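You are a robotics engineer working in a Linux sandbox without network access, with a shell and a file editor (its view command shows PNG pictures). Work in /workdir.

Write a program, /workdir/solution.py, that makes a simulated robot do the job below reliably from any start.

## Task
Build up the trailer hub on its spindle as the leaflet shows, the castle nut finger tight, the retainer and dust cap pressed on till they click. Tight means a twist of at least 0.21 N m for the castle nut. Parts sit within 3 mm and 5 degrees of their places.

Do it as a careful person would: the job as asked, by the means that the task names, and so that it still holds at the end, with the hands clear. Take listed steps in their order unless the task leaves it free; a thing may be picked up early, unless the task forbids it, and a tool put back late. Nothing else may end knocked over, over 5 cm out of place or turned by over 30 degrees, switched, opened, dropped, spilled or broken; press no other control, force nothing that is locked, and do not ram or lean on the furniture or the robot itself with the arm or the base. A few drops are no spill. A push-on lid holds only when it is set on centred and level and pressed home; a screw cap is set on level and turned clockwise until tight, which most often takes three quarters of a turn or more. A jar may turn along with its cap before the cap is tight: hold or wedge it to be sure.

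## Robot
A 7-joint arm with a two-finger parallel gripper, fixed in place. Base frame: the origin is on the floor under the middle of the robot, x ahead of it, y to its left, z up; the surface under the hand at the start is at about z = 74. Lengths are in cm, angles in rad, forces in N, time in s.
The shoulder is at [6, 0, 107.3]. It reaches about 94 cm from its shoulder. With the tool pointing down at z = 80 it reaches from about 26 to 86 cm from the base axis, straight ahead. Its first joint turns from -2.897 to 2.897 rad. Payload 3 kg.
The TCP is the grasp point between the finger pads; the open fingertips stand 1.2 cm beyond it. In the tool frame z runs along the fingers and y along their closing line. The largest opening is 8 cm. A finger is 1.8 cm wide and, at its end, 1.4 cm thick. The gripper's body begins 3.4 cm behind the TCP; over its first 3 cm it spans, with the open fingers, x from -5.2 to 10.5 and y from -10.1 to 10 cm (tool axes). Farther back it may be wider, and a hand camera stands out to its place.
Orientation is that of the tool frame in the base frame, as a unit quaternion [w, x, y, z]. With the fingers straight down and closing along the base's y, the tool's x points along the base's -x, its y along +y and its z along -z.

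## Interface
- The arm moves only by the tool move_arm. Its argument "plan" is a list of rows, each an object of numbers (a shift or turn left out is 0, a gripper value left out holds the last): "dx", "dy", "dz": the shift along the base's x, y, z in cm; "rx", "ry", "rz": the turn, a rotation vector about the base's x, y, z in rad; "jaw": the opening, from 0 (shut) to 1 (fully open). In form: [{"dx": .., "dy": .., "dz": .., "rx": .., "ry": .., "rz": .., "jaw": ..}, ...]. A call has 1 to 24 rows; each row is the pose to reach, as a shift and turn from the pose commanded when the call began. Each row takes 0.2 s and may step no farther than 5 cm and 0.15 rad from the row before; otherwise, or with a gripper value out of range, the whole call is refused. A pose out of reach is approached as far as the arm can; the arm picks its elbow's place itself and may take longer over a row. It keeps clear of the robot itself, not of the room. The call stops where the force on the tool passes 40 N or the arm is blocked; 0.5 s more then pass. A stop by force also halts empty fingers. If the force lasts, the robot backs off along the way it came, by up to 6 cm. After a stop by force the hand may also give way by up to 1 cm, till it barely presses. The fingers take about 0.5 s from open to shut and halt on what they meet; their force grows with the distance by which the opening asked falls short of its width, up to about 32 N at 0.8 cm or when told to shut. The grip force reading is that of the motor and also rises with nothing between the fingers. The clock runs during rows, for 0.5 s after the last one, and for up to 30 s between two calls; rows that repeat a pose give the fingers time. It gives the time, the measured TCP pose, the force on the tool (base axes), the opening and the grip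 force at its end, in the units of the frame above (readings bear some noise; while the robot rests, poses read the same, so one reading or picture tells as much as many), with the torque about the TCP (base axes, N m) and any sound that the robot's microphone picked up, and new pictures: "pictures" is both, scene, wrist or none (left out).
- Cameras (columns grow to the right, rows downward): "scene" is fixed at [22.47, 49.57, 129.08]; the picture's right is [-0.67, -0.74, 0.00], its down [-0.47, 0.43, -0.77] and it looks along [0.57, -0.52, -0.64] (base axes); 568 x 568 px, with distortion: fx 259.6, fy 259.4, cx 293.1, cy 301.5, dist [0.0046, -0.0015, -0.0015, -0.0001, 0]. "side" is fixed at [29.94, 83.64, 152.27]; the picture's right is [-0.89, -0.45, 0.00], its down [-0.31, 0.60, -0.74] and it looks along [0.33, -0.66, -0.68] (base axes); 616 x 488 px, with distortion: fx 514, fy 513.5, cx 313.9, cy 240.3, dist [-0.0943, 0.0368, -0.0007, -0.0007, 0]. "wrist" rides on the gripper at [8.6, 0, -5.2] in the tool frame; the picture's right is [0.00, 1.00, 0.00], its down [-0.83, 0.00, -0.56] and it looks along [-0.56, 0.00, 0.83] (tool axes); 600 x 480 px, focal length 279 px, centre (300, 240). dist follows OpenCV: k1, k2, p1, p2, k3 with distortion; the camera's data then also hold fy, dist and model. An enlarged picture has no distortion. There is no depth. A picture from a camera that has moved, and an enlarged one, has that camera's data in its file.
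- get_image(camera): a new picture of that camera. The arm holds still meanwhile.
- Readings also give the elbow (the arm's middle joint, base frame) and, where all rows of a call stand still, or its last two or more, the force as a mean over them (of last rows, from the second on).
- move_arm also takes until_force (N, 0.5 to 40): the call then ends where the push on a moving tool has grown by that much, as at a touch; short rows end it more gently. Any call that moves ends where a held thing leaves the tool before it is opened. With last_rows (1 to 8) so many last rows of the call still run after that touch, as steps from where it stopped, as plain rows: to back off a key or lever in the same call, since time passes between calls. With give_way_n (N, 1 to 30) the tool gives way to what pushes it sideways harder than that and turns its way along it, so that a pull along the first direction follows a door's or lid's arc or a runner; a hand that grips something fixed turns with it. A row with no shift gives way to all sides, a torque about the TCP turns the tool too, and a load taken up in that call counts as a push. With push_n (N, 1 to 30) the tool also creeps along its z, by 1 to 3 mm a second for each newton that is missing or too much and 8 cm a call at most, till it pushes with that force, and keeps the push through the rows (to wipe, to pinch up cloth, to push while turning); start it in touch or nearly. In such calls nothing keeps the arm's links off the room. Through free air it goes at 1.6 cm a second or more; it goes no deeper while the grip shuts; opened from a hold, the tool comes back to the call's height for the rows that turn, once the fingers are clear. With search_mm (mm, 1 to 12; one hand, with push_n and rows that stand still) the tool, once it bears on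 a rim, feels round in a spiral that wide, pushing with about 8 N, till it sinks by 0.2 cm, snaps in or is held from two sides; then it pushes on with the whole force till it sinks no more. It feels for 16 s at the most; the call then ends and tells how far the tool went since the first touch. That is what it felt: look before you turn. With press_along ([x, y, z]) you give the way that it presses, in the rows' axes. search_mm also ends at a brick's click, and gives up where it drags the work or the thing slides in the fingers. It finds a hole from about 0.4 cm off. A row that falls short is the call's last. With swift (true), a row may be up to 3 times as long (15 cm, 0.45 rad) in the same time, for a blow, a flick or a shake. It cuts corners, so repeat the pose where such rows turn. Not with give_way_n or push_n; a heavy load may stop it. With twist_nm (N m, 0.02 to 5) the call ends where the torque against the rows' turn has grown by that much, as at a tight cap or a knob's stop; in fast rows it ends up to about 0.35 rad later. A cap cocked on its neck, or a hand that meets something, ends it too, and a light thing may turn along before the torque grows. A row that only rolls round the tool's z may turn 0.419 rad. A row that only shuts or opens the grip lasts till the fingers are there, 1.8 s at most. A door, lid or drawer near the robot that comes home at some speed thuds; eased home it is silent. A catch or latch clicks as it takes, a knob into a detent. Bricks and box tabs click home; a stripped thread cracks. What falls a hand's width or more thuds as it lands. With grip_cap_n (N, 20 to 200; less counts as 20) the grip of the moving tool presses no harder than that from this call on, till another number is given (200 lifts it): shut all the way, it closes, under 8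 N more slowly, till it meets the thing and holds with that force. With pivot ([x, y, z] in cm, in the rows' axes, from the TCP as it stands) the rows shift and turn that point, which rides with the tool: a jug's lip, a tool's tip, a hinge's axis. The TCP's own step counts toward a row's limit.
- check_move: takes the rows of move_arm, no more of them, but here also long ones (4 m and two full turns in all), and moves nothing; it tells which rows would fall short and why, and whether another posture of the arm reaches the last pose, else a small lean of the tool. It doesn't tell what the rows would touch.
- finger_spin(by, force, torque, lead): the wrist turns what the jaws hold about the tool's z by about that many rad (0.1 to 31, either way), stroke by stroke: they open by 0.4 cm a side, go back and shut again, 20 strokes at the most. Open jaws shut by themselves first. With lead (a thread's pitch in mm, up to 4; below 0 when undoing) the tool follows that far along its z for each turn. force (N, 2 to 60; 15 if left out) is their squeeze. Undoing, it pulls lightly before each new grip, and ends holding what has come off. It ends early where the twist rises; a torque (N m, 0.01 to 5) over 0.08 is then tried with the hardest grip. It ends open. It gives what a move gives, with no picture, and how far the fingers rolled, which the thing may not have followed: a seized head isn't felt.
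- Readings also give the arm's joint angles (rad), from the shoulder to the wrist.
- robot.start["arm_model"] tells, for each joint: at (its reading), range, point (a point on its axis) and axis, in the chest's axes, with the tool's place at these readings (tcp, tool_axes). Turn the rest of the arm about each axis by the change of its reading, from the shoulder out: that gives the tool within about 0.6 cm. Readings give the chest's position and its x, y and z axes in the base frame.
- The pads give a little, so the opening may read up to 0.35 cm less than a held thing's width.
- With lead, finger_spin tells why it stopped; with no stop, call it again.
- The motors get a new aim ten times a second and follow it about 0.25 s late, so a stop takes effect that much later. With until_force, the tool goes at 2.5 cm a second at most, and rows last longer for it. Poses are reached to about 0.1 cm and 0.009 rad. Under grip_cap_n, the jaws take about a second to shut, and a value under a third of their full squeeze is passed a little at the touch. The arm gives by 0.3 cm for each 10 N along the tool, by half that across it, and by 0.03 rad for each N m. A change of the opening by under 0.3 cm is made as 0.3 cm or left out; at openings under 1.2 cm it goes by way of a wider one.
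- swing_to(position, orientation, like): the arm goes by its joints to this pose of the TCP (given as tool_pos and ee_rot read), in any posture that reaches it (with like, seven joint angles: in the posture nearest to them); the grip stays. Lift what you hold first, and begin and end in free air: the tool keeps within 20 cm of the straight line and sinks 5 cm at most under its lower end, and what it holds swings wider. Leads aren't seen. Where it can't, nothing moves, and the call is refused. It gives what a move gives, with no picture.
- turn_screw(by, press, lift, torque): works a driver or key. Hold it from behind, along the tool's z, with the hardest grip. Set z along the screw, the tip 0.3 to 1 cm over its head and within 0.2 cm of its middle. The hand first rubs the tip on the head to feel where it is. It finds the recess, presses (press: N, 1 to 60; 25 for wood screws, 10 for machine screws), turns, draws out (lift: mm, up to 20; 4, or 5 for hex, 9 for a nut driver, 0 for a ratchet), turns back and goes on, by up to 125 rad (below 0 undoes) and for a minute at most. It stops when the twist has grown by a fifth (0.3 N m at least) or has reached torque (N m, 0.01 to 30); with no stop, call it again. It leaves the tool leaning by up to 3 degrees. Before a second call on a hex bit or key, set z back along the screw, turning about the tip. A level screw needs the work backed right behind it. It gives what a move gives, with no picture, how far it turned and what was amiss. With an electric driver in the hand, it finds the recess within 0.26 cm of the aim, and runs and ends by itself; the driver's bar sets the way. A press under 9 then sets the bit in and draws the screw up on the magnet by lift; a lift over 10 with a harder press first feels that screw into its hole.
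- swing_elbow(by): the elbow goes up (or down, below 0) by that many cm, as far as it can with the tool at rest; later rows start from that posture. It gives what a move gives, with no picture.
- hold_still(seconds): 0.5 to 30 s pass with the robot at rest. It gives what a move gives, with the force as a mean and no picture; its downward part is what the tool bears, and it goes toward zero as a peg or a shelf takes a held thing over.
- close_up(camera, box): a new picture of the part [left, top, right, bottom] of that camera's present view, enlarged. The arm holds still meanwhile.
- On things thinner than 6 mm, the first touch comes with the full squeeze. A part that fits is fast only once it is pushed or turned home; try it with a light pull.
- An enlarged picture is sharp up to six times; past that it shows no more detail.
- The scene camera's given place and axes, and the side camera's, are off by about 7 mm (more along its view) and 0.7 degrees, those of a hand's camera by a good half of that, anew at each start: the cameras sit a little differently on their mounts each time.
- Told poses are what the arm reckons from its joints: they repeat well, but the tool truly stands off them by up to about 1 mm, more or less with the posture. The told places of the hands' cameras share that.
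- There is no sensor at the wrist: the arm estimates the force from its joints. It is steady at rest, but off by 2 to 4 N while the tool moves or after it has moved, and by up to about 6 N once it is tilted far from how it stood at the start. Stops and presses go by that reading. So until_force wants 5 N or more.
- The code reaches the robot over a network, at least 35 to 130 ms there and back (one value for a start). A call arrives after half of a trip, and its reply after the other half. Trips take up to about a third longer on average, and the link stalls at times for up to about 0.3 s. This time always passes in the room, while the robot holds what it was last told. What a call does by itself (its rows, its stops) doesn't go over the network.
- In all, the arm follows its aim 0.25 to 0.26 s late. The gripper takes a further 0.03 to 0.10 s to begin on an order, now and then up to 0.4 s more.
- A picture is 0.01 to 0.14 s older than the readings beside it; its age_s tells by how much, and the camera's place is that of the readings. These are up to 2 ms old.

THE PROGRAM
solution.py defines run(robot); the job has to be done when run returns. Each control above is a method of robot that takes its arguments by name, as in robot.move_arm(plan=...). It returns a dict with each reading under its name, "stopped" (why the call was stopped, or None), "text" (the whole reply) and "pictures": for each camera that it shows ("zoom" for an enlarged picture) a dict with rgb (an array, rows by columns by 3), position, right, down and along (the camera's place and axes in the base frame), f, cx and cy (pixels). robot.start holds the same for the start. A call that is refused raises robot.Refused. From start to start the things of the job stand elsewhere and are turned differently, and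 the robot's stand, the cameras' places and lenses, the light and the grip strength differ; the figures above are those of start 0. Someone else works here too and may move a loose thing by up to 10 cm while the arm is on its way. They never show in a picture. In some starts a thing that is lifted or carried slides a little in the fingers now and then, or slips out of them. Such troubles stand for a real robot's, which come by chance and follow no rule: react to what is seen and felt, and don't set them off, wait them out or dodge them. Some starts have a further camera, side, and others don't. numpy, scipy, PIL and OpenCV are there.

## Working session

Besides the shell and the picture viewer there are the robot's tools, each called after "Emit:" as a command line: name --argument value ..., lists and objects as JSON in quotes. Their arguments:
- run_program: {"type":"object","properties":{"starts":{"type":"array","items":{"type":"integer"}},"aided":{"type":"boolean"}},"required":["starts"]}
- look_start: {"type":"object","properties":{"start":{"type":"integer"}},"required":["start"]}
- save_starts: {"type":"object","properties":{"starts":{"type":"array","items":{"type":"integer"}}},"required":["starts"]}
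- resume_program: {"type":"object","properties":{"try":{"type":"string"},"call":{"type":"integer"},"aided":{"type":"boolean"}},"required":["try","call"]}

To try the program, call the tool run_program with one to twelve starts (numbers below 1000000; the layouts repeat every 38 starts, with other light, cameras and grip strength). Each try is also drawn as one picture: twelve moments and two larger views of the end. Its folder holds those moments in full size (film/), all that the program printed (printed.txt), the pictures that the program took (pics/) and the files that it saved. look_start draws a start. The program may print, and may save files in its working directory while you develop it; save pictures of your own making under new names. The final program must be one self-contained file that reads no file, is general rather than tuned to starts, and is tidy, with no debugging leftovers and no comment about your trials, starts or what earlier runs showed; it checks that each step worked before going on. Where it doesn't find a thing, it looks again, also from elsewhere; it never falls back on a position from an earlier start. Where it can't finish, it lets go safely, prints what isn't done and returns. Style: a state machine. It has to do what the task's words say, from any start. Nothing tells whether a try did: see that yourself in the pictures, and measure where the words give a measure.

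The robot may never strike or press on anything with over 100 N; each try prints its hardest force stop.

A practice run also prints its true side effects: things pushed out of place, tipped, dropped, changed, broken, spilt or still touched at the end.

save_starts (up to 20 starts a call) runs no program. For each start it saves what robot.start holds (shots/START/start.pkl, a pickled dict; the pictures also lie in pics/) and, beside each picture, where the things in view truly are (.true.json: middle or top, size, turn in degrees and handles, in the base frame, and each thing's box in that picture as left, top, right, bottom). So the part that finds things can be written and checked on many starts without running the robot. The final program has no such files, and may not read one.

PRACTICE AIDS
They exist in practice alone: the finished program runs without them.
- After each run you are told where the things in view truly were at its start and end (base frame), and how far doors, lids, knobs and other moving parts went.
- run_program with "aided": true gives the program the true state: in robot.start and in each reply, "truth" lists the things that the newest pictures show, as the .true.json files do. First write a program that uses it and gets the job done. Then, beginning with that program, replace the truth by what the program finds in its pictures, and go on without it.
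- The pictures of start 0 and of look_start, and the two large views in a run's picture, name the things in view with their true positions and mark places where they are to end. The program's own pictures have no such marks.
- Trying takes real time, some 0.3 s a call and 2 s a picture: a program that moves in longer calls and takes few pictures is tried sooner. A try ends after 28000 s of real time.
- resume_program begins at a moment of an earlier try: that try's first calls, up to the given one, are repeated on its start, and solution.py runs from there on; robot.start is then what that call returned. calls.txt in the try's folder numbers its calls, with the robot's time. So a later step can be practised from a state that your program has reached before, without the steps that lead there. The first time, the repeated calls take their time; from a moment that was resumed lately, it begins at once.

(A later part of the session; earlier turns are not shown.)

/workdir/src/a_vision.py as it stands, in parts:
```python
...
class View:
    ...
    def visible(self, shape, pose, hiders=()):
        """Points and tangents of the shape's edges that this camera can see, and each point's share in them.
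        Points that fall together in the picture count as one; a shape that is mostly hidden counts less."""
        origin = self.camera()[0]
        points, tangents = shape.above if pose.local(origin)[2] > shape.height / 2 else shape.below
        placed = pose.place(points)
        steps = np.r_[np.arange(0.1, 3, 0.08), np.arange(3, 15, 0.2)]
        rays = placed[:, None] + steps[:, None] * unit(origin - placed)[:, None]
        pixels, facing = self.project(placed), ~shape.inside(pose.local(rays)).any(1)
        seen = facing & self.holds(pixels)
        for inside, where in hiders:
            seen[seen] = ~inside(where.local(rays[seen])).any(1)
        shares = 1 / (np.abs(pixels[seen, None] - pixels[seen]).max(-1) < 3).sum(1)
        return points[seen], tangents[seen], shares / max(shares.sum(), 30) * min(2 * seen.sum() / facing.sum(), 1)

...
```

```bash
cd /workdir && cat src/d_job.py | head -430
```

```text
# ---------------------------------------------------------------- the job

SPINDLE_TOP = BENCH + SPINDLE.height
HUB_RIM = BENCH + WHEEL_HUB.seat + HUB.height
CLEAR_HEIGHT = SPINDLE_TOP + 6.0         # with the TCP this high the hand passes over everything
SURVEY_HEIGHT = BENCH + 36.0
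HOME = (-24, 0)                          # viewpoints lie so far ahead of and to the left of the spindle
VIEWPOINTS = [HOME, (-2, 0), (-12, 22), (-12, -22), (-36, 18), (-36, -18)]
NUT_TORQUE, NUT_PITCH = 0.35, 1.5
TRIES_PER_PART = 20


class GiveUp(Exception):
    """The job can't be finished."""


def best_sighting(sightings):
    """The (part, pose) that the picture confirms best."""
    return max(sightings, key=lambda sighting: sighting[1].match)


class Job:
    """The state machine. Each state is a method that does one step, checks it and names the next state."""

    def __init__(self, robot):
        self.robot, self.arm = robot, Arm(robot)
        self.eye = Eye(self.arm)
        self.spindle = self.leaflet = self.chart = self.posture = None
        self.todo = list(PARTS)
        self.wanted = self.part = PARTS[0]     # the part that is due, and the one that is dealt with now
        self.places = {}                 # where the loose parts lie
        self.unconfirmed = []            # places where a part seemed to lie, but didn't show from close by
        self.tries = dict.fromkeys(PARTS, 0)
        self.failed = []                 # poses of the tool that came to nothing
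        self.grasp = None
        self.held = None                 # the part's pose in the tool frame
        self.secured = False             # the part has been screwed tight or pressed home

    def run(self):
        state = self.find_spindle
        try:
            while state:
                try:
                    state = state()
                except (Interrupted, self.robot.Refused):
                    self.count_try()
                    state = self.recover
        except GiveUp as reason:
            self.stop(reason)

    # ---- what is known about the bench

    @property
    def fitted(self):
        return [part for part in PARTS if part not in self.todo]

    @property
    def missing(self):
        return [part for part in self.todo if part not in self.places]

    @property
    def holding(self):
        return bool(self.held) and not self.arm.lost_hold and self.arm.opening > self.part.width / 2

    @property
    def hub(self):
        """The hub's pose, loose or fitted, or None."""
        return self.seat_of(WHEEL_HUB) if WHEEL_HUB in self.fitted else self.places.get(WHEEL_HUB)

    @property
    def floor(self):
        """The lowest that the TCP can go over the spindle."""
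        return HUB_RIM + TIP + 0.1 if WHEEL_HUB in self.fitted else SPINDLE_TOP - 3.0

    @property
    def carrying_height(self):
        return max(CLEAR_HEIGHT - 1, SPINDLE_TOP + 3.0 + self.held.foot[2])

    def work_axes(self, roll=0.0):
        return tool_axes(bearing(self.spindle.foot) + roll)

    def seat_of(self, part):
        return Pose(self.spindle.foot + part.seat * UP)

    def hiders(self):
        """What stands on the plate and may hide an edge."""
        return [(SPINDLE.inside, self.spindle)] + [(part.shape.inside, self.seat_of(part)) for part in self.fitted]

    def supports(self, part, point):
        """The heights of what the part may lie on near that point."""
        heights = [BENCH, BENCH + REST_HEIGHT] if part.shape is WASHER else [BENCH]
        if level_distance(point, self.spindle.foot) < 9:
            heights.append(BENCH + PLATE_HEIGHT)
        if part is not WHEEL_HUB and self.hub and level_distance(point, self.hub.foot) < 7:
            heights.append(self.hub.foot[2] + FLANGE_HEIGHT)
        return heights

    def surroundings(self, without=(), fitted=()):
        """What is in the hand's way, without some loose parts, and with some more parts on the spindle."""
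        middle = self.spindle.foot[:2]
        columns = [(*middle, 1.25, SPINDLE_TOP - 1.5), (*middle, 0.95, SPINDLE_TOP), (*middle, 3.5, BENCH + 3.8)]
        columns += [(*corner[:2], 1.6, BENCH + 0.8)
                    for corner in self.spindle.place(box_points((-3.6, 3.6), (-5.6, 5.6), (0, 0), 3.6))]
        for part in PARTS:
            if part in self.fitted or part in fitted:
                columns += part.columns(self.seat_of(part))
            if part in self.places and part not in without:
                columns += part.columns(self.places[part])
        return Surroundings(columns, self.leaflet, self.failed)

    def grasp_of(self, part, without=(), fitted=()):
        return plan_grasp(part, self.places[part], self.surroundings((part, *without), fitted))

    # ---- looking

    def sight_spindle(self, reach):
        """A view of the spindle, its pose there, and the points of it that show, with their pixels."""
        view = self.eye.close(SPINDLE, self.spindle, reach + 0.5)
        shifts = lattice(*[(way, reach, reach / 8) for way in np.eye(3)])
        pose = locate(view, SPINDLE, [self.spindle], shifts, freedom(0.5, 0.5, 0.5, 0.015, 0.015, 0.03), blur=2.5)
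        points = view.visible(SPINDLE, pose)[0]
        return view, pose, points, view.project(pose.place(points))

    def sight_leaflet(self, chart):
        """The leaflet's foot is where the bench's green ends behind the spindle."""
        strips = self.spindle.place(lattice((ACROSS, 14, 1.0))[:, None] + np.outer(np.arange(8, 34, 0.25), ALONG))
        green = cv2.blur(chart.view.sample(chart.colours["green"], strips), (5, 1)) > 0.5
        ends = 8 + 0.25 * (green * np.arange(green.shape[1])).max(1)
        return Pose(self.spindle.place(np.percentile(ends, 60) * ALONG), self.spindle.axes)

    def fit_near(self, view, part, poses, reach):
        """The loose part's pose, within that level distance of one of these poses, which are alike in tilt."""
        slack = 0.05 * (np.sin(poses[0].tilt) > 0.01)
        ways = freedom(0.3, 0.3, 0.08 + 2 * slack, slack, slack, 0.1 if part.shape.period else slack)
        return locate(view, part.shape, poses, level_grid(reach, 0.1), ways, self.hiders(), blur=2.5, starts=2)

    def fit_resting(self, view, part, point, reach, tilts):
        """The loose part's pose, if it shows near that point and rests at one of these tilts."""
        shape, sight, fits = part.shape, view.camera()[0] - point, []
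        for support, tilt in product(self.supports(part, point), tilts):
            middle = point + sight * (support + shape.depth(tilt) - point[2]) / sight[2]
            fits.append(self.fit_near(view, part, poses_at_tilt(shape, middle, tilt), reach))
        pose = best_of(fits)
        if on_rest(part, pose):
            pose.axes = turn(rail_yaw(view, pose) * UP)
        return pose

    def sight_loose(self, parts, guess, reach, fallen=True):
        """Which of these parts lies near the guess, and how: (part, pose). It may have fallen over."""
        shape = parts[0].shape
        view, point = self.eye.close(shape, guess, reach + (3.5 if shape is WASHER else 1.0)), guess.middle(shape)
        upright = best_sighting([(part, self.fit_resting(view, part, point, reach, [0.0])) for part in parts])
        if upright[1].match > SURE_MATCH or not fallen:
            return upright
        tilted = best_sighting([(part, self.fit_resting(view, part, point, reach + 0.5, part.shape.tilts))
                                for part in parts])
        return tilted if tilted[1].match > upright[1].match + 0.1 else upright

    def update_places(self, chart):
        """Checks the places of the loose parts against a wide picture, and looks closer at what is new."""
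        ahead, aside, _ = np.moveaxis(self.leaflet.local(chart.grid), -1, 0)
        allowed = ((ahead < 0) | (np.abs(aside) > 30)) & (level_distance(chart.grid, self.spindle.foot) > 3.5)
        candidates = {look: chart.places(look, allowed) for look in LOOKS if look in [p.look for p in self.todo]}
        seen = {part for part in self.todo if part in self.places
                and any(level_distance(foot, self.places[part].foot) < 1.2 for _, foot in candidates[part.look])}
        for fallen, look in product((False, True), candidates):
            for score, foot in candidates[look]:
                unseen = [part for part in self.todo if part.look == look and part not in seen]
                if not unseen or (fallen or score < 0.5) and all(part in self.places for part in unseen):
                    break
                if any(level_distance(foot, self.places[part].foot) < part.shape.radius + 1 for part in seen):
                    continue
                guess = Pose(foot + UP * (REST_HEIGHT if look == "washer" else 0))
                part, pose = self.sight_loose(unseen, guess, 2.0 if look == "hub" else 1.2, fallen)
                if pose.match > GOOD_MATCH + 0.07 * sum(part.lies_alike(pose, other) for other in self.unconfirmed):
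                    self.places[part] = pose
                    seen.add(part)

    def sight_held(self):
        """Measures how the part sits in the fingers. Tells whether it shows there."""
        part, hand = self.part, self.arm.pose
        squash = np.diag([1, min((self.arm.opening + 0.06) / part.width, 1) if part.squash else 1, 1])
        along, across, out = hand.axes.T
        guess = Pose(hand.place(self.held.foot * [1, 0, 1]), hand.axes @ squash @ self.held.axes)
        view = self.eye.close(part.shape, guess, 1.0)
        poses = [guess.moved(part.shape, np.r_[0.9 * out, swing * across]) for swing in span(0.48, 0.08)]
        shifts = lattice((along, 0.9, 0.07), (across, 0.1, 0.1), (out, 1.5, 0.07))
        ways = freedom(0.2, 0.05, 0.1, 0.02, 0.03, 0.05 * bool(part.shape.period), hand.axes)
        pose = locate(view, part.shape, poses, shifts, ways, self.hiders(), starts=6)
        if pose.match > GOOD_MATCH:
            self.held = Pose(hand.local(pose.foot), np.linalg.inv(hand.axes @ squash) @ pose.axes)
        return pose.match > GOOD_MATCH

    def fit_seated(self, part):
        """The part's pose if it is level on the spindle, at or a little over its seat."""
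        shape, seat = part.shape, self.seat_of(part)
        shifts = lattice((ALONG, 0.1, 0.05), (ACROSS, 0.1, 0.05), (UP, 1.1, 0.08)) + 0.8 * UP
        ways = freedom(0.03, 0.03, 0.2, 0.02, 0.02, 0.05 * bool(shape.period))
        poses = poses_at_tilt(shape, seat.middle(shape), 0.0)
        return locate(self.eye.close(shape, seat, 1.0), shape, poses, shifts, ways, self.hiders())

    def fit_hanging(self, part):
        """The part's pose if it hangs anywhere on the spindle, level or not."""
        shape, seat = part.shape, self.seat_of(part)
        lifts = np.arange(1.0, max(SPINDLE.height - part.seat, 0.5) + 1.5, 2.0)
        view = self.eye.close(shape, Pose(seat.foot + lifts.mean() * UP), 1.5 + 0.6 * lifts.mean())
        poses = [pose for lift, tilt in product(lifts, (0.0, 0.2, 0.4, 0.6))
                 for pose in poses_at_tilt(shape, seat.middle(shape) + lift * UP, tilt)]
        shifts = lattice((ALONG, 1.0, 0.125), (ACROSS, 1.0, 0.125), (UP, 1.0, 0.2))
        return locate(view, shape, poses, shifts, freedom(0.2, 0.2, 0.2, 0.07, 0.07, 0.1), self.hiders(), 3.0, starts=6)

    def sight_fitted(self, part):
        """The part's pose on the spindle, or None. What isn't plain to see has to show from two sides."""
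        doubtful = []
        for roll in (0.0, 1.3, -1.3):
            self.arm.travel(at_height(self.spindle.foot, CLEAR_HEIGHT + 1), self.work_axes(roll), CLEAR_HEIGHT)
            seated = self.fit_seated(part)
            if seated.match > SURE_MATCH:
                return seated
            hanging = self.fit_hanging(part)
            pose = hanging if hanging.match > seated.match + 0.1 else seated
            if pose.match > GOOD_MATCH:
                if any(part.lies_alike(pose, other) for other in doubtful):
                    return pose
                doubtful.append(pose)
        return None

    # ---- states

    def find_spindle(self):
        for angle in (None, 0.4, -0.1, 0.9, -0.6, 1.4):
            if angle is not None:
                self.arm.travel(at_height(SHOULDER + 33 * heading(angle), SURVEY_HEIGHT), tool_axes(angle), SURVEY_HEIGHT)
            for _, foot in BenchMap(self.eye.wide()).places("spindle"):
                view = self.eye.close(SPINDLE_AND_PLATE, Pose(foot), 4.0)
                poses = [Pose(foot, turn(yaw * UP)) for yaw in bearing(foot) + span(np.pi / 2, 0.05)]
                pose = locate(view, SPINDLE_AND_PLATE, poses, level_grid(3.5, 0.2), freedom(1, 1, 0.4, 0.007, 0.007, 0.1),
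                              blur=2.5, reaches=(6, 4, 4))
                if pose.match > FAINT_MATCH:
                    self.spindle = Pose(at_height(pose.foot, BENCH), turn(pose.yaw * UP))
                    return self.calibrate
        raise GiveUp("the spindle wasn't found")

    def calibrate(self):
        """Looks at the spindle from several sides, to learn its place and the camera's."""
        facing, sightings = bearing(self.spindle.foot), []
        for back, above, roll in ((16, 17, 0), (0, 12, -1.5), (0, 8, 2.6), (0, 2, 1.5), (0, 2, -1.2), (0, 1, 0)):
            position = at_height(self.spindle.foot - back * heading(facing), SPINDLE_TOP + above)
            with suppress(Interrupted):
                self.arm.travel(position, tool_axes(facing + roll), position[2])
                sighting = self.sight_spindle(1.0 if len(sightings) < 3 else 0.4)
                if sighting[1].match > FAINT_MATCH:
                    sightings.append(sighting)
                    self.spindle = self.eye.calibrate(sightings)
        if len(sightings) < 4:
            raise Interrupted("the spindle couldn't be measured")
        return self.survey

    def survey(self):
        """Looks over the bench, from further places as long as a part is missing."""
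        for viewpoint in VIEWPOINTS:
            self.go_to_viewpoint(viewpoint)
            chart = BenchMap(self.eye.wide())
            if viewpoint == HOME:
                self.chart, self.leaflet = chart, self.leaflet or self.sight_leaflet(chart)
            self.update_places(chart)
            if not self.missing:
                return self.choose
        return self.hunt

    def hunt(self):
        """Looks for a missing part where its colours don't give it away: on the spindle, the plate and the hub."""
        part = self.part = self.missing[0]
        self.count_try()
        if self.sight_fitted(part):
            return self.inspect
        centres = [self.spindle.foot] + ([self.hub.foot + FLANGE_HEIGHT * UP] if self.hub else [])
        for centre, roll in product(centres, (0.0, 2.6)):
            self.arm.travel(at_height(centre, CLEAR_HEIGHT + 6), tool_axes(bearing(centre) + roll), CLEAR_HEIGHT)
            spots = [centre + radius * heading(angle) for radius in ((5, 9) if centre is centres[0] else (5,))
                     for angle in np.linspace(0, 2 * np.pi, radius + 4, endpoint=False)]
            pose = best_of(self.sight_loose([part], Pose(spot), 1.8)[1] for spot in spots)
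            if pose.match > GOOD_MATCH:
                self.places[part] = pose
                break
        if self.todo[0] not in self.places:
            raise GiveUp(f"the {self.todo[0].name} wasn't found")
        return self.choose

    def choose(self):
        """Picks the next part. Before it come a part that the hub would shut in, and one that is in the way."""
        def cost(part, **changes):
            grasp = self.grasp_of(part, **changes)
            return grasp.cost if grasp else 999.0

        if self.hub and self.hub.tilt > 1.0:
            self.part = WHEEL_HUB
            return self.tip_hub_up
        movable = [part for part in self.todo if part in self.places and self.tries[part] < 4]
        self.wanted = self.todo[0]
        if self.wanted is WHEEL_HUB:
            self.wanted = next((part for part in movable if part is not WHEEL_HUB and
                                cost(part, without=movable, fitted=[WHEEL_HUB]) > cost(part, without=movable) + 2), WHEEL_HUB)
        self.part, free = self.wanted, self.grasp_of(self.wanted, without=movable)
        if free and cost(self.wanted) > free.cost + 4:
            hand = free.tool_pose(self.wanted, self.places[self.wanted])
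            self.part = min((part for part in movable if part is not self.wanted), key=lambda part: Surroundings(
                part.columns(self.places[part]), self.leaflet, []).room(hand.foot[None], hand.axes[None], self.wanted.opening))
        return self.approach

    def tip_hub_up(self):
        """Pushes the hub that lies on its side back on to its foot."""
        self.count_try()
        plan = plan_tipping(self.places.pop(WHEEL_HUB), self.surroundings())
        if not plan:
            raise GiveUp("the wheel hub lies out of reach")
        path, axes = plan
        self.arm.jaws(0)
        self.arm.travel(path[0] + 5 * UP, axes, CLEAR_HEIGHT)
        self.arm.go(path[0], step=0.5, until_force=8)
        self.arm.follow([np.r_[point, self.arm.aim[3:]] for point in path[1:]], until_force=25)
        self.arm.rise(CLEAR_HEIGHT)
        self.let_go()
        return self.survey

    def approach(self):
        """Hovers over the part and looks again, since it may have been moved."""
        part = self.part
        self.count_try()
        self.arm.jaws(part.opening)
        for _ in range(4):
            place, self.grasp = self.places[part], self.grasp_of(part)
            if not self.grasp:
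                raise GiveUp(f"the {part.name} is out of reach")
            self.failed.append(self.grasp.tool_pose(part, place))
            self.arm.travel(self.failed[-1].foot + 7 * UP, self.grasp.axes, CLEAR_HEIGHT)
            pose = self.places[part] = self.sight_loose([part], place, 1.5)[1]
            if pose.match < GOOD_MATCH:
                self.unconfirmed.append(place)
                break
            self.failed.pop()
            if part.lies_alike(pose, place):
                return self.grip
        del self.places[part]
        return self.survey

    def grip(self):
        """Measures the part once more from close by, and takes it."""
        part, place = self.part, self.places.pop(self.part)
        self.failed.append(self.grasp.tool_pose(part, place))
        self.arm.go(self.failed[-1].foot + 1.5 * UP, self.grasp.axes, step=0.5, until_force=8)
        place = self.fit_near(self.eye.close(part.shape, place, 1.3), part, [place], 0.6)
        if place.match < GOOD_MATCH:
            raise Interrupted("the part isn't there")
        self.close_on(place)
        self.failed.pop()
        self.arm.go(self.arm.position + 2 * UP, step=1.0)
        return self.carry if part is self.todo[0] and self.grasp.direct else self.set_down

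    def set_down(self):
        """Stands the part on a free spot as upright as the hand can, to grip it from straight above."""
        arm = self.arm
        surroundings = self.surroundings(fitted=[WHEEL_HUB])
        if self.wanted in self.places:
            surroundings.columns.append((*self.places[self.wanted].foot[:2], 11.0, BENCH - 5))   # keeps the way to it free
        pose = plan_set_down(self.part, self.held, arm.pose, self.chart, surroundings)
        if not pose:
            raise GiveUp(f"there is no room to put down the {self.part.name}")
        self.failed.append(pose)
        arm.travel(pose.foot + 3 * UP, pose.axes, self.carrying_height)
        self.failed.pop()
        arm.feel_down(pose.foot - 0.7 * UP, pose.axes)
        self.let_go()
        arm.go(arm.position - 3 * arm.axes[:, 2], step=1.0)
        return self.survey

    def carry(self):
        """Brings the part over the spindle and measures how it sits in the fingers."""
        for roll, lift in ((0.0, 0), (1.2, 0), (-1.0, 6)):
            height = self.carrying_height + lift
            self.arm.travel(at_height(self.spindle.foot, height), self.work_axes(roll), height)
            if abs(self.arm.joints[2] - self.posture[2]) > 1.0:
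                self.go_to_viewpoint(HOME)
                self.arm.travel(at_height(self.spindle.foot, height), self.work_axes(roll), height + 5)
            if not self.holding:
                break
            if self.sight_held():
                return self.put_on if self.held.axis[2] < -np.cos(0.35) else self.set_down
        return self.recover

    def put_on(self):
        """Lowers the part over the spindle as far as the hand can follow, or till it bears.
        A ring that catches on an edge tips in the fingers: it is levelled and tried nearer to that edge."""
        arm, part, middle = self.arm, self.part, self.spindle.foot
        top = max([SPINDLE_TOP] + [self.seat_of(other).foot[2] + other.shape.height for other in self.fitted])
        arm.go(*self.tool_pose_for(at_height(middle, top + 0.8)), step=1.0, settle=1)
        for force in (6, 7, 8, 10, 12, 15):
            position, axes = self.tool_pose_for(at_height(middle, BENCH + part.touch))
            arm.feel_down(at_height(position, max(position[2] - 0.5, self.floor)), axes, force)
            if not self.holding:
                return self.recover
            if arm.position[2] < max(position[2], self.floor) + 0.25:
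                return {"slip": self.release, "screw": self.screw, "press": self.press}[part.fitting]
            if not self.sight_held():
                break
            foot, lean = arm.pose.place(self.held.foot), (arm.axes @ self.held.axis) * [1, 1, 0]
            middle = foot - 0.03 * unit(lean) * (0.03 < np.linalg.norm(lean) < 0.2)
            arm.go(*self.tool_pose_for(middle + 0.8 * UP), step=0.5, settle=1)
        self.count_try()
        return self.carry

    def release(self):
        self.let_go()
        return self.inspect

    def screw(self):
        for _ in range(4):
            stopped = self.arm.spin(1, NUT_TORQUE, NUT_PITCH)
            if stopped:
                self.secured = "torque asked" in stopped
                break
        self.let_go()
        return self.inspect

    def press(self):
        """Presses the held part on, harder and harder till it clicks."""
        for force in (10, 20, 30, 30):
            if not self.arm.heard_click:
```

```bash
cd /workdir && cat src/d_job.py | tail -n +431; cat dev/build.py; cat dev/hook*.py
```

```text
                self.arm.push(force)
        self.secured = self.arm.heard_click
        self.arm.push(1)
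        return self.release

    def press_top(self):
        """Presses the part home with the shut fingertips, which can press harder than a grip."""
        top = self.seat_of(self.part).place((self.part.shape.height + TIP) * UP)
        self.arm.jaws(0)
        self.arm.travel(top + 1.5 * UP, self.work_axes(), CLEAR_HEIGHT)
        self.arm.feel_down(top - 1.5 * UP, force=38, step=0.15)
        self.secured = True
        self.arm.rise(CLEAR_HEIGHT)
        self.let_go()
        return self.inspect

    def inspect(self):
        """Checks that the part is in its place."""
        part = self.part
        pose = self.sight_fitted(part)
        if "pop" in self.arm.sounds:
            self.secured, self.arm.sounds = False, ""
            if not pose and part is DUST_CAP:    # it may have taken the retainer with it
                self.part = NUT_RETAINER
                self.todo.insert(0, NUT_RETAINER)
                return self.inspect
        if not pose:
            return self.survey
        gap, level = pose.foot[2] - self.seat_of(part).foot[2], pose.tilt < 0.07
        sunk = pose.middle(part.shape)[2] + part.shape.depth(np.pi - pose.tilt) < self.floor - TIP + 0.3
        if part is self.todo[0]:
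            if level and gap < 0.22 and (self.secured or part.fitting == "slip") or sunk:
                self.places.pop(part, None)
                self.todo.remove(part)   # a ring that has sunk out of the fingers' reach is seated by the next part
                return self.survey if self.todo else self.finish
            if level and gap < 0.7 and part.fitting == "press" and not self.secured:
                return self.press_top
        self.count_try()
        self.grasp = plan_grasp(part, pose, self.surroundings(), self.floor)
        self.places[part] = pose
        return self.take_off

    def take_off(self):
        """Takes back the part that sits wrongly on the spindle."""
        arm, part, place = self.arm, self.part, self.places.pop(self.part)
        if not self.grasp:
            raise GiveUp(f"the {part.name} sits wrongly and can't be gripped")
        self.failed.append(self.grasp.tool_pose(part, place))
        arm.jaws(part.opening)
        arm.travel(self.failed[-1].foot + 3 * UP, self.grasp.axes, CLEAR_HEIGHT)
        self.close_on(place)
        self.failed.pop()
        if part.fitting == "screw" and place.foot[2] < SPINDLE_TOP - 0.2:
            for _ in range(4):
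                arm.spin(-1, 3 * NUT_TORQUE, NUT_PITCH)
                if arm.opening < part.width + 0.5:
                    break
            arm.jaws(0)
        arm.go(arm.position + 2 * UP, step=0.5)
        return self.carry if part is self.todo[0] and self.grasp.direct else self.set_down

    def recover(self):
        """After a mishap: puts down what is still held, or else looks where the part has got to."""
        if self.holding:
            return self.set_down
        self.let_go()
        self.arm.rise(CLEAR_HEIGHT)
        if not self.leaflet:
            return self.find_spindle
        return self.inspect if level_distance(self.arm.position, self.spindle.foot) < 6 else self.survey

    def finish(self):
        self.arm.move(at_height(self.arm.position, SURVEY_HEIGHT))
        print("The hub is built up.")

    # ---- helpers of the states

    def count_try(self):
        self.tries[self.part] += 1
        if self.tries[self.part] > TRIES_PER_PART:
            raise GiveUp(f"the {self.part.name} couldn't be fitted")

    def close_on(self, place):
        """Lowers the open fingers round the part and shuts them on it."""
        part, arm, goal = self.part, self.arm, self.grasp.tool_pose(self.part, place)
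        arm.go(goal.foot + 1.5 * UP, goal.axes, step=1.0)
        if arm.feel_down(goal.foot, goal.axes) > 0.5:
            raise Interrupted("the fingers met something")
        arm.jaws(part.width - part.squash if part.squash else 0)
        if abs(arm.opening - part.width + part.squash) > 0.6:
            raise Interrupted("the fingers missed the part")
        self.held = pose_about(part.shape, arm.pose.local(place.middle(part.shape)) * [1, 0, 1], arm.axes.T @ place.axes)
        arm.sounds, arm.lost_hold, self.secured = "", False, False

    def tool_pose_for(self, foot):
        """The tool's position and axes with the held part level and its foot at that point."""
        axes = turn(-lean_of(self.work_axes() @ self.held.axis)) @ self.work_axes()
        return foot - axes @ self.held.foot, axes

    def let_go(self):
        """Opens the fingers. A pad that clings to the part drags the hand aside, and is twisted off."""
        arm, hand = self.arm, self.arm.pose
        if self.holding:
            arm.jaws(self.part.width + 1.0)
            for roll in (0.3, -0.3, 0.6):
                if level_distance(arm.position, hand.foot) > 0.25:
                    arm.move(hand.foot, turn(roll * UP) @ hand.axes)
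        arm.jaws(self.part.width + 2.3)
        self.held = None

    def go_to_viewpoint(self, viewpoint):
        """The tool truly stands a little off its told pose, differently in each posture of the arm.
        So at home the arm goes back to the posture that it had after the calibration."""
        out = (self.spindle.place(np.r_[viewpoint, 0]) - SHOULDER) * [1, 1, 0]
        position = at_height(SHOULDER + unit(out) * np.clip(np.linalg.norm(out), 30, 72), SURVEY_HEIGHT)
        self.arm.travel(position, tool_axes(self.spindle.yaw), CLEAR_HEIGHT + 4 * self.holding)
        if self.posture is None:
            self.posture = self.arm.joints
        elif viewpoint == HOME and abs(self.arm.joints[2] - self.posture[2]) > 0.2:
            self.arm.take_posture(self.posture)

    def stop(self, reason):
        """Puts down what is held, takes the hand away and tells what isn't done."""
        with suppress(GiveUp, Interrupted, self.robot.Refused):
            if self.holding:
                self.set_down()
        with suppress(Interrupted, self.robot.Refused):
            if self.holding:
                self.arm.feel_down(at_height(self.arm.position, BENCH))
            self.let_go()
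            self.arm.rise(CLEAR_HEIGHT)
        print(f"Stopped: {reason}. Not fitted: {', '.join(part.name for part in self.todo)}.")


def run(robot):
    Job(robot).run()
import sys,re
src=''.join(open(f'/workdir/src/{n}.py').read() for n in ('a_vision','b_arm','c_plan','d_job'))
open('/workdir/dev/prog.py','w').write(src)
if 'final' not in sys.argv:
    st=src[src.index('# ---- states'):]
    if '# ---- helpers' in st: st=st[:st.index('# ---- helpers')]
    states=[n for n in re.findall(r'    def (\w+)\(self\):',st) if n!='let_go']
    src+='\nSTATES_FOR_HOOK='+repr(states)+open('/workdir/dev/hook.py').read()
    for a in sys.argv[1:]:
        src+='\n'+open(a).read()
open('/workdir/solution.py','w').write(src)
compile(src,'solution.py','exec'); print('built',len(src.splitlines()))


# ======== development hook (never part of the final program)
import pickle as _pk, time as _tm
np.set_printoptions(precision=2, suppress=True, linewidth=200)
_LOG = []
_OUT = open('dev.txt', 'w'); _print = print; _BRIEF = []


def print(*a):
    line = ' '.join(map(str, a)); _OUT.write(line + '\n'); _OUT.flush()
    if line.startswith(('Stopped', 'The hub', 'END')): _print(line[:200])


_LAST = {}
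_NAMES = {id(v): k for k, v in list(globals().items()) if isinstance(v, Shape)}
_TRUE = {"SEAL": "seal", "NARROW_END_UP": "bearing", "WIDE_END_UP": "bearing", "HUB": "hub", "WASHER": "washer", "NUT": "castle", "RETAINER": "retainer", "CAP": "cap"}


def _snap():
    j = _LAST.get('job')
    if not j or not j.spindle: return {}
    return dict(mount=j.eye.mount.copy(), spindle=(j.spindle.foot.copy(), j.spindle.axes.copy()), todo=[PARTS.index(p) for p in j.todo], part=PARTS.index(j.part),
                places={PARTS.index(p): (q.foot.copy(), q.axes.copy()) for p, q in j.places.items()}, leaflet=j.leaflet and j.leaflet.foot.copy(),
                held=j.held and (j.held.foot.copy(), j.held.axes.copy()), opening=j.arm.opening)


class _Spy:
    def __init__(s, robot):
        s._r = robot; s.start = robot.start; s.Refused = robot.Refused; s.n = 0

    def __getattr__(s, name):
        f = getattr(s._r, name)

        def call(**kw):
            try:
                r = f(**kw)
            except s._r.Refused as e:
                print('   REFUSED', name, str(e)[:200]); raise
            s.n += 1; _LAST['n'] = s.n
            if 'tool_pos' in r: _LAST['r'] = r
            if name in ('get_image', 'close_up'):
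                pic = dict(list(r['pictures'].values())[0])
                pic['rgb'] = cv2.imencode('.png', pic['rgb'])[1]
                _LOG.append(dict(pic=pic, **_snap(), truth=r.get('truth'), n=s.n, state=_LAST.get('state'), fits=[],
                                 joints={k: v for k, v in _LAST.get('r', s.start).items() if 'joint' in k or 'elbow' in k or k == 'time'}, p=_LAST.get('r', s.start)['tool_pos'], q=_LAST.get('r', s.start)['ee_rot']))
            else:
                odd = {k: v for k, v in r.items() if k in ('stopped', 'heard', 'fingers rolled') and v or 'reach' in k}
                if odd or 'push_n' in kw or name == 'finger_spin':
                    print('     ', s.n, name, {k: v for k, v in kw.items() if k != 'plan'}, 'p', r['tool_pos'], 'F', r['force'], 'op', r['opening'], str(odd).replace("'stopped': ", '').replace('stopped in ', '').replace('the force on the tool changed by as much as was asked', 'touch').replace('; the commanded pose is now the measured one', '')[:70])
            return r
        return call


_locate = locate
_QUIET = [0]


def _note(view, shape, out, hiders, tag):
    name = _NAMES.get(id(shape), '?'); e = _LOG[-1]; note = ''
    if e['truth'] and name in _TRUE:
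        ts = [t for t in e['truth'] if _TRUE[name] in t['name'] and 'rest' not in t['name']]
        if ts:
            mid = out.middle(shape)
            t = min(ts, key=lambda t: np.linalg.norm(mid - t['centre']))
            note = f"err {mid - t['centre']} true tilt {t.get('tilt')}"
    e['fits'].append(dict(shape=name, foot=out.foot.copy(), axes=out.axes.copy(), match=out.match, mount=view.mount.copy(),
                          px=view.project(out.place(view.visible(shape, out, hiders)[0]))))
    print(f"    {tag}[{len(_LOG) - 1}] {name} {out.foot} tilt {np.degrees(out.tilt):.1f} m {out.match:.2f} {note}")


def locate(view, shape, poses, shifts, ways, hiders=(), *a, **kw):
    out = _locate(view, shape, poses, shifts, ways, hiders, *a, **kw)
    if not _QUIET[0]: _note(view, shape, out, hiders, 'fit')
    return out


_fit_resting = Job.fit_resting


def _resting(self, view, part, point, reach, tilts):
    _QUIET[0] = 1
    try: out = _fit_resting(self, view, part, point, reach, tilts)
    finally: _QUIET[0] = 0
    _note(view, part.shape, out, self.hiders(), 'fit' if len(tilts) == 1 else 'fallen')
    return out


Job.fit_resting = _resting


def _wrap(name):
    f = getattr(Job, name)

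    def state(self):
        _LAST['job'] = self
        _LAST['state'] = name + ' ' + (self.part.name if self.part else '')
        r = _LAST.get('r', {})
        print(f"[{_LAST.get('n')}] t={r.get('time')} {_LAST['state']} p {self.arm.position} op {self.arm.opening}" + (f" held {self.held.foot} {self.held.axes[:, 2]}" if self.held else ''))
        try:
            return f(self)
        except (Interrupted, GiveUp) as e:
            print('   !!', type(e).__name__, e); raise
        finally:
            if name == 'calibrate': print('    mount', self.eye.mount * [1, 1, 1, 100, 100, 100], 'spindle', self.spindle.foot, round(self.spindle.yaw, 3))
            if name == 'approach' and self.grasp: g = self.grasp; print(f"    grasp roll {wrap(attitude(self.arm.position, g.axes)[2] - bearing(self.arm.position)):.2f} tilt {np.arcsin(-g.axes[2, 0]):.2f} shift {g.shift} cost {g.cost:.1f} direct {g.direct}")
            if name == 'survey' and self.leaflet and 'leaf' not in _LAST: _LAST['leaf'] = 1; print('    leaflet', self.spindle.local(self.leaflet.foot))
    setattr(Job, name, state)


for _n in STATES_FOR_HOOK:
    _wrap(_n)


def run(robot):
    job = Job(_Spy(robot))
    try:
        job.run()
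    finally:
        print('END t', _LAST.get('r', {}).get('time'), 'calls', _LAST.get('n'), 'pictures', len(_LOG), 'cpu', round(_tm.process_time()))
        _pk.dump(_LOG, open('log.pkl', 'wb'))
```

```bash
cd /workdir && sed -i 's|min(2 \* seen.sum() / facing.sum(), 1)|min(2 * seen.sum() / max(facing.sum(), 1), 1)|' src/a_vision.py && grep -n "facing.sum" src/a_vision.py && python dev/build.py && cat dev/summ.py
```

```text
298:        return points[seen], tangents[seen], shares / max(shares.sum(), 30) * min(2 * seen.sum() / max(facing.sum(), 1), 1)
built 1557
import sys,glob,re
for d in sorted(glob.glob('/workdir/runs/'+sys.argv[1]+'*'),key=lambda d:(d[:17],int(re.search(r'start(\d+)',d).group(1)))):
    try: T=open(d+'/dev.txt').read().splitlines()
    except OSError: continue
    ev=[];st='';n=0
    for l in T:
        m=re.match(r'\[(\w+)\] t=\S+ (\w+) ?(.*?) p \[',l)
        if m:
            n=m.group(1); st=m.group(2)+':'+''.join(w[:3] for w in m.group(3).split()[-2:])
            if m.group(2) not in('find_spindle','calibrate','survey','choose','approach','grip','carry','put_on','release','inspect','screw','press','finish'): ev.append(f'{n}{st}')
        elif '!!' in l: ev.append('!'+('LEFT' if 'left the tool' in l else '40N' if '40 N' in l else l.split('!! ')[1][:50]))
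        elif 'REFUSED' in l: ev.append('REFUSED')
        elif 'touch' in l and st.startswith('put_on:inn'): ev.append('c')
        elif 'push_n' in l and 'heard' in l: ev.append('snap'+re.search(r"'push_n': (\d+)",l).group(1))
        elif "'thud'" in l: ev.append('thud')
    print(d.split('/')[-1],' '.join(ev)[:int(sys.argv[2]) if len(sys.argv)>2 else 420],'|',T[-2][:40],T[-1][4:])
```

Emit:
run_program --starts '[47,40,43]' --aided true

```text
start 47: the program ran to its end; ended at 491 s after 248 calls; force stops 0; side effects: none; picture: runs/052_start47/film.png
truly, at the start (base frame, cm): grease seal middle [74.2, 26.7, 74.4], turned 87.0 degrees; taper bearing middle [48.6, 57.9, 74.7], turned -169.0 degrees; wheel hub middle [70.1, 47.0, 78.0], turned -163.0 degrees; taper bearing middle [53.9, 15.1, 74.8], turned 56.0 degrees; spindle washer middle [51.2, 4.9, 75.7], turned 75.0 degrees; castle nut middle [75.5, 19.5, 74.9], turned -138.0 degrees; nut retainer middle [39.4, 20.1, 74.5], turned -133.0 degrees; dust cap middle [63.0, 16.7, 75.6], turned 153.0 degrees
truly, at the end (base frame, cm): grease seal middle [63.0, 30.0, 78.2], turned -26.0 degrees; taper bearing middle [63.0, 30.0, 79.5], turned -157.0 degrees; wheel hub middle [63.0, 30.1, 82.4], turned -152.0 degrees; taper bearing middle [62.9, 30.0, 85.0], turned 47.0 degrees; spindle washer middle [63.0, 30.0, 85.9], turned 121.0 degrees; castle nut middle [63.0, 30.0, 86.9], turned 106.0 degrees; nut retainer middle [63.0, 30.0, 88.0], turned -137.0 degrees; dust cap middle [63.0, 30.1, 87.4], turned 84.0 degrees; leaflet middle [94.9, 36.2, 87.3], turned -94.0 degrees; washer rest middle [51.2, 4.9, 74.8], turned -15.0 degrees
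The hub is built up.
END t 490.9 calls 248 pictures 66 cpu 40

start 40: the program ran to its end; ended at 551 s after 289 calls; force stops 0; side effects: none; picture: runs/052_start40/film.png
truly, at the start (base frame, cm): grease seal middle [55.1, 32.2, 74.4], turned 101.0 degrees; taper bearing middle [62.5, 47.6, 74.7], turned -86.0 degrees; wheel hub middle [76.5, 46.9, 78.0], turned -140.0 degrees; taper bearing middle [70.5, 10.1, 74.8], turned 80.0 degrees; spindle washer middle [52.8, 9.9, 75.7], turned 76.0 degrees; castle nut middle [85.8, 24.8, 74.9], turned 39.0 degrees; nut retainer middle [83.3, 14.3, 74.5], turned -83.0 degrees; dust cap middle [58.4, 40.2, 75.6], turned 18.0 degrees; washer rest middle [52.8, 9.9, 74.8], turned -14.0 degrees
truly, at the end (base frame, cm): grease seal middle [68.0, 30.0, 78.2], turned 89.0 degrees; taper bearing middle [68.0, 30.0, 79.5], turned -90.0 degrees; wheel hub middle [68.0, 30.0, 82.4], turned -156.0 degrees; taper bearing middle [68.0, 30.0, 85.0], turned 98.0 degrees; spindle washer middle [68.0, 30.0, 85.9], turned 116.0 degrees; castle nut middle [68.0, 30.0, 86.9], turned -57.0 degrees; nut retainer middle [68.0, 30.0, 88.0], turned -69.0 degrees; dust cap middle [68.0, 30.0, 87.4], turned 82.0 degrees; leaflet middle [99.6, 31.5, 87.3], turned -90.0 degrees; washer rest middle [52.8, 9.9, 74.8], turned -14.0 degrees
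The hub is built up.
END t 550.9 calls 289 pictures 74 cpu 49

start 43: the program ran to its end; ended at 991 s after 414 calls; force stops 1, the hardest at 40 N; side effects: none; picture: runs/052_start43/film.png
truly, at the start (base frame, cm): grease seal middle [57.5, 43.0, 74.4], turned -35.0 degrees; taper bearing middle [74.3, 48.7, 74.7], turned 77.0 degrees; wheel hub middle [72.7, 35.6, 78.0], turned 163.0 degrees; taper bearing middle [47.2, 4.4, 74.8], turned 101.0 degrees; spindle washer middle [56.7, -8.6, 75.7], turned 71.0 degrees; castle nut middle [60.9, -19.3, 74.9], turned 131.0 degrees; nut retainer middle [80.3, 10.0, 74.5], turned 47.0 degrees; dust cap middle [48.6, 19.0, 75.6], turned -47.0 degrees; washer rest middle [56.7, -8.6, 74.8], turned -19.0 degrees
truly, at the end (base frame, cm): 
Stopped: the inner bearing couldn't be fitted. Not fitted: inner bearing, wheel hub, outer bearing, spindle washer, castle nut, nut retainer, dust cap.
END t 991.1 calls 414 pictures 111 cpu 381
```

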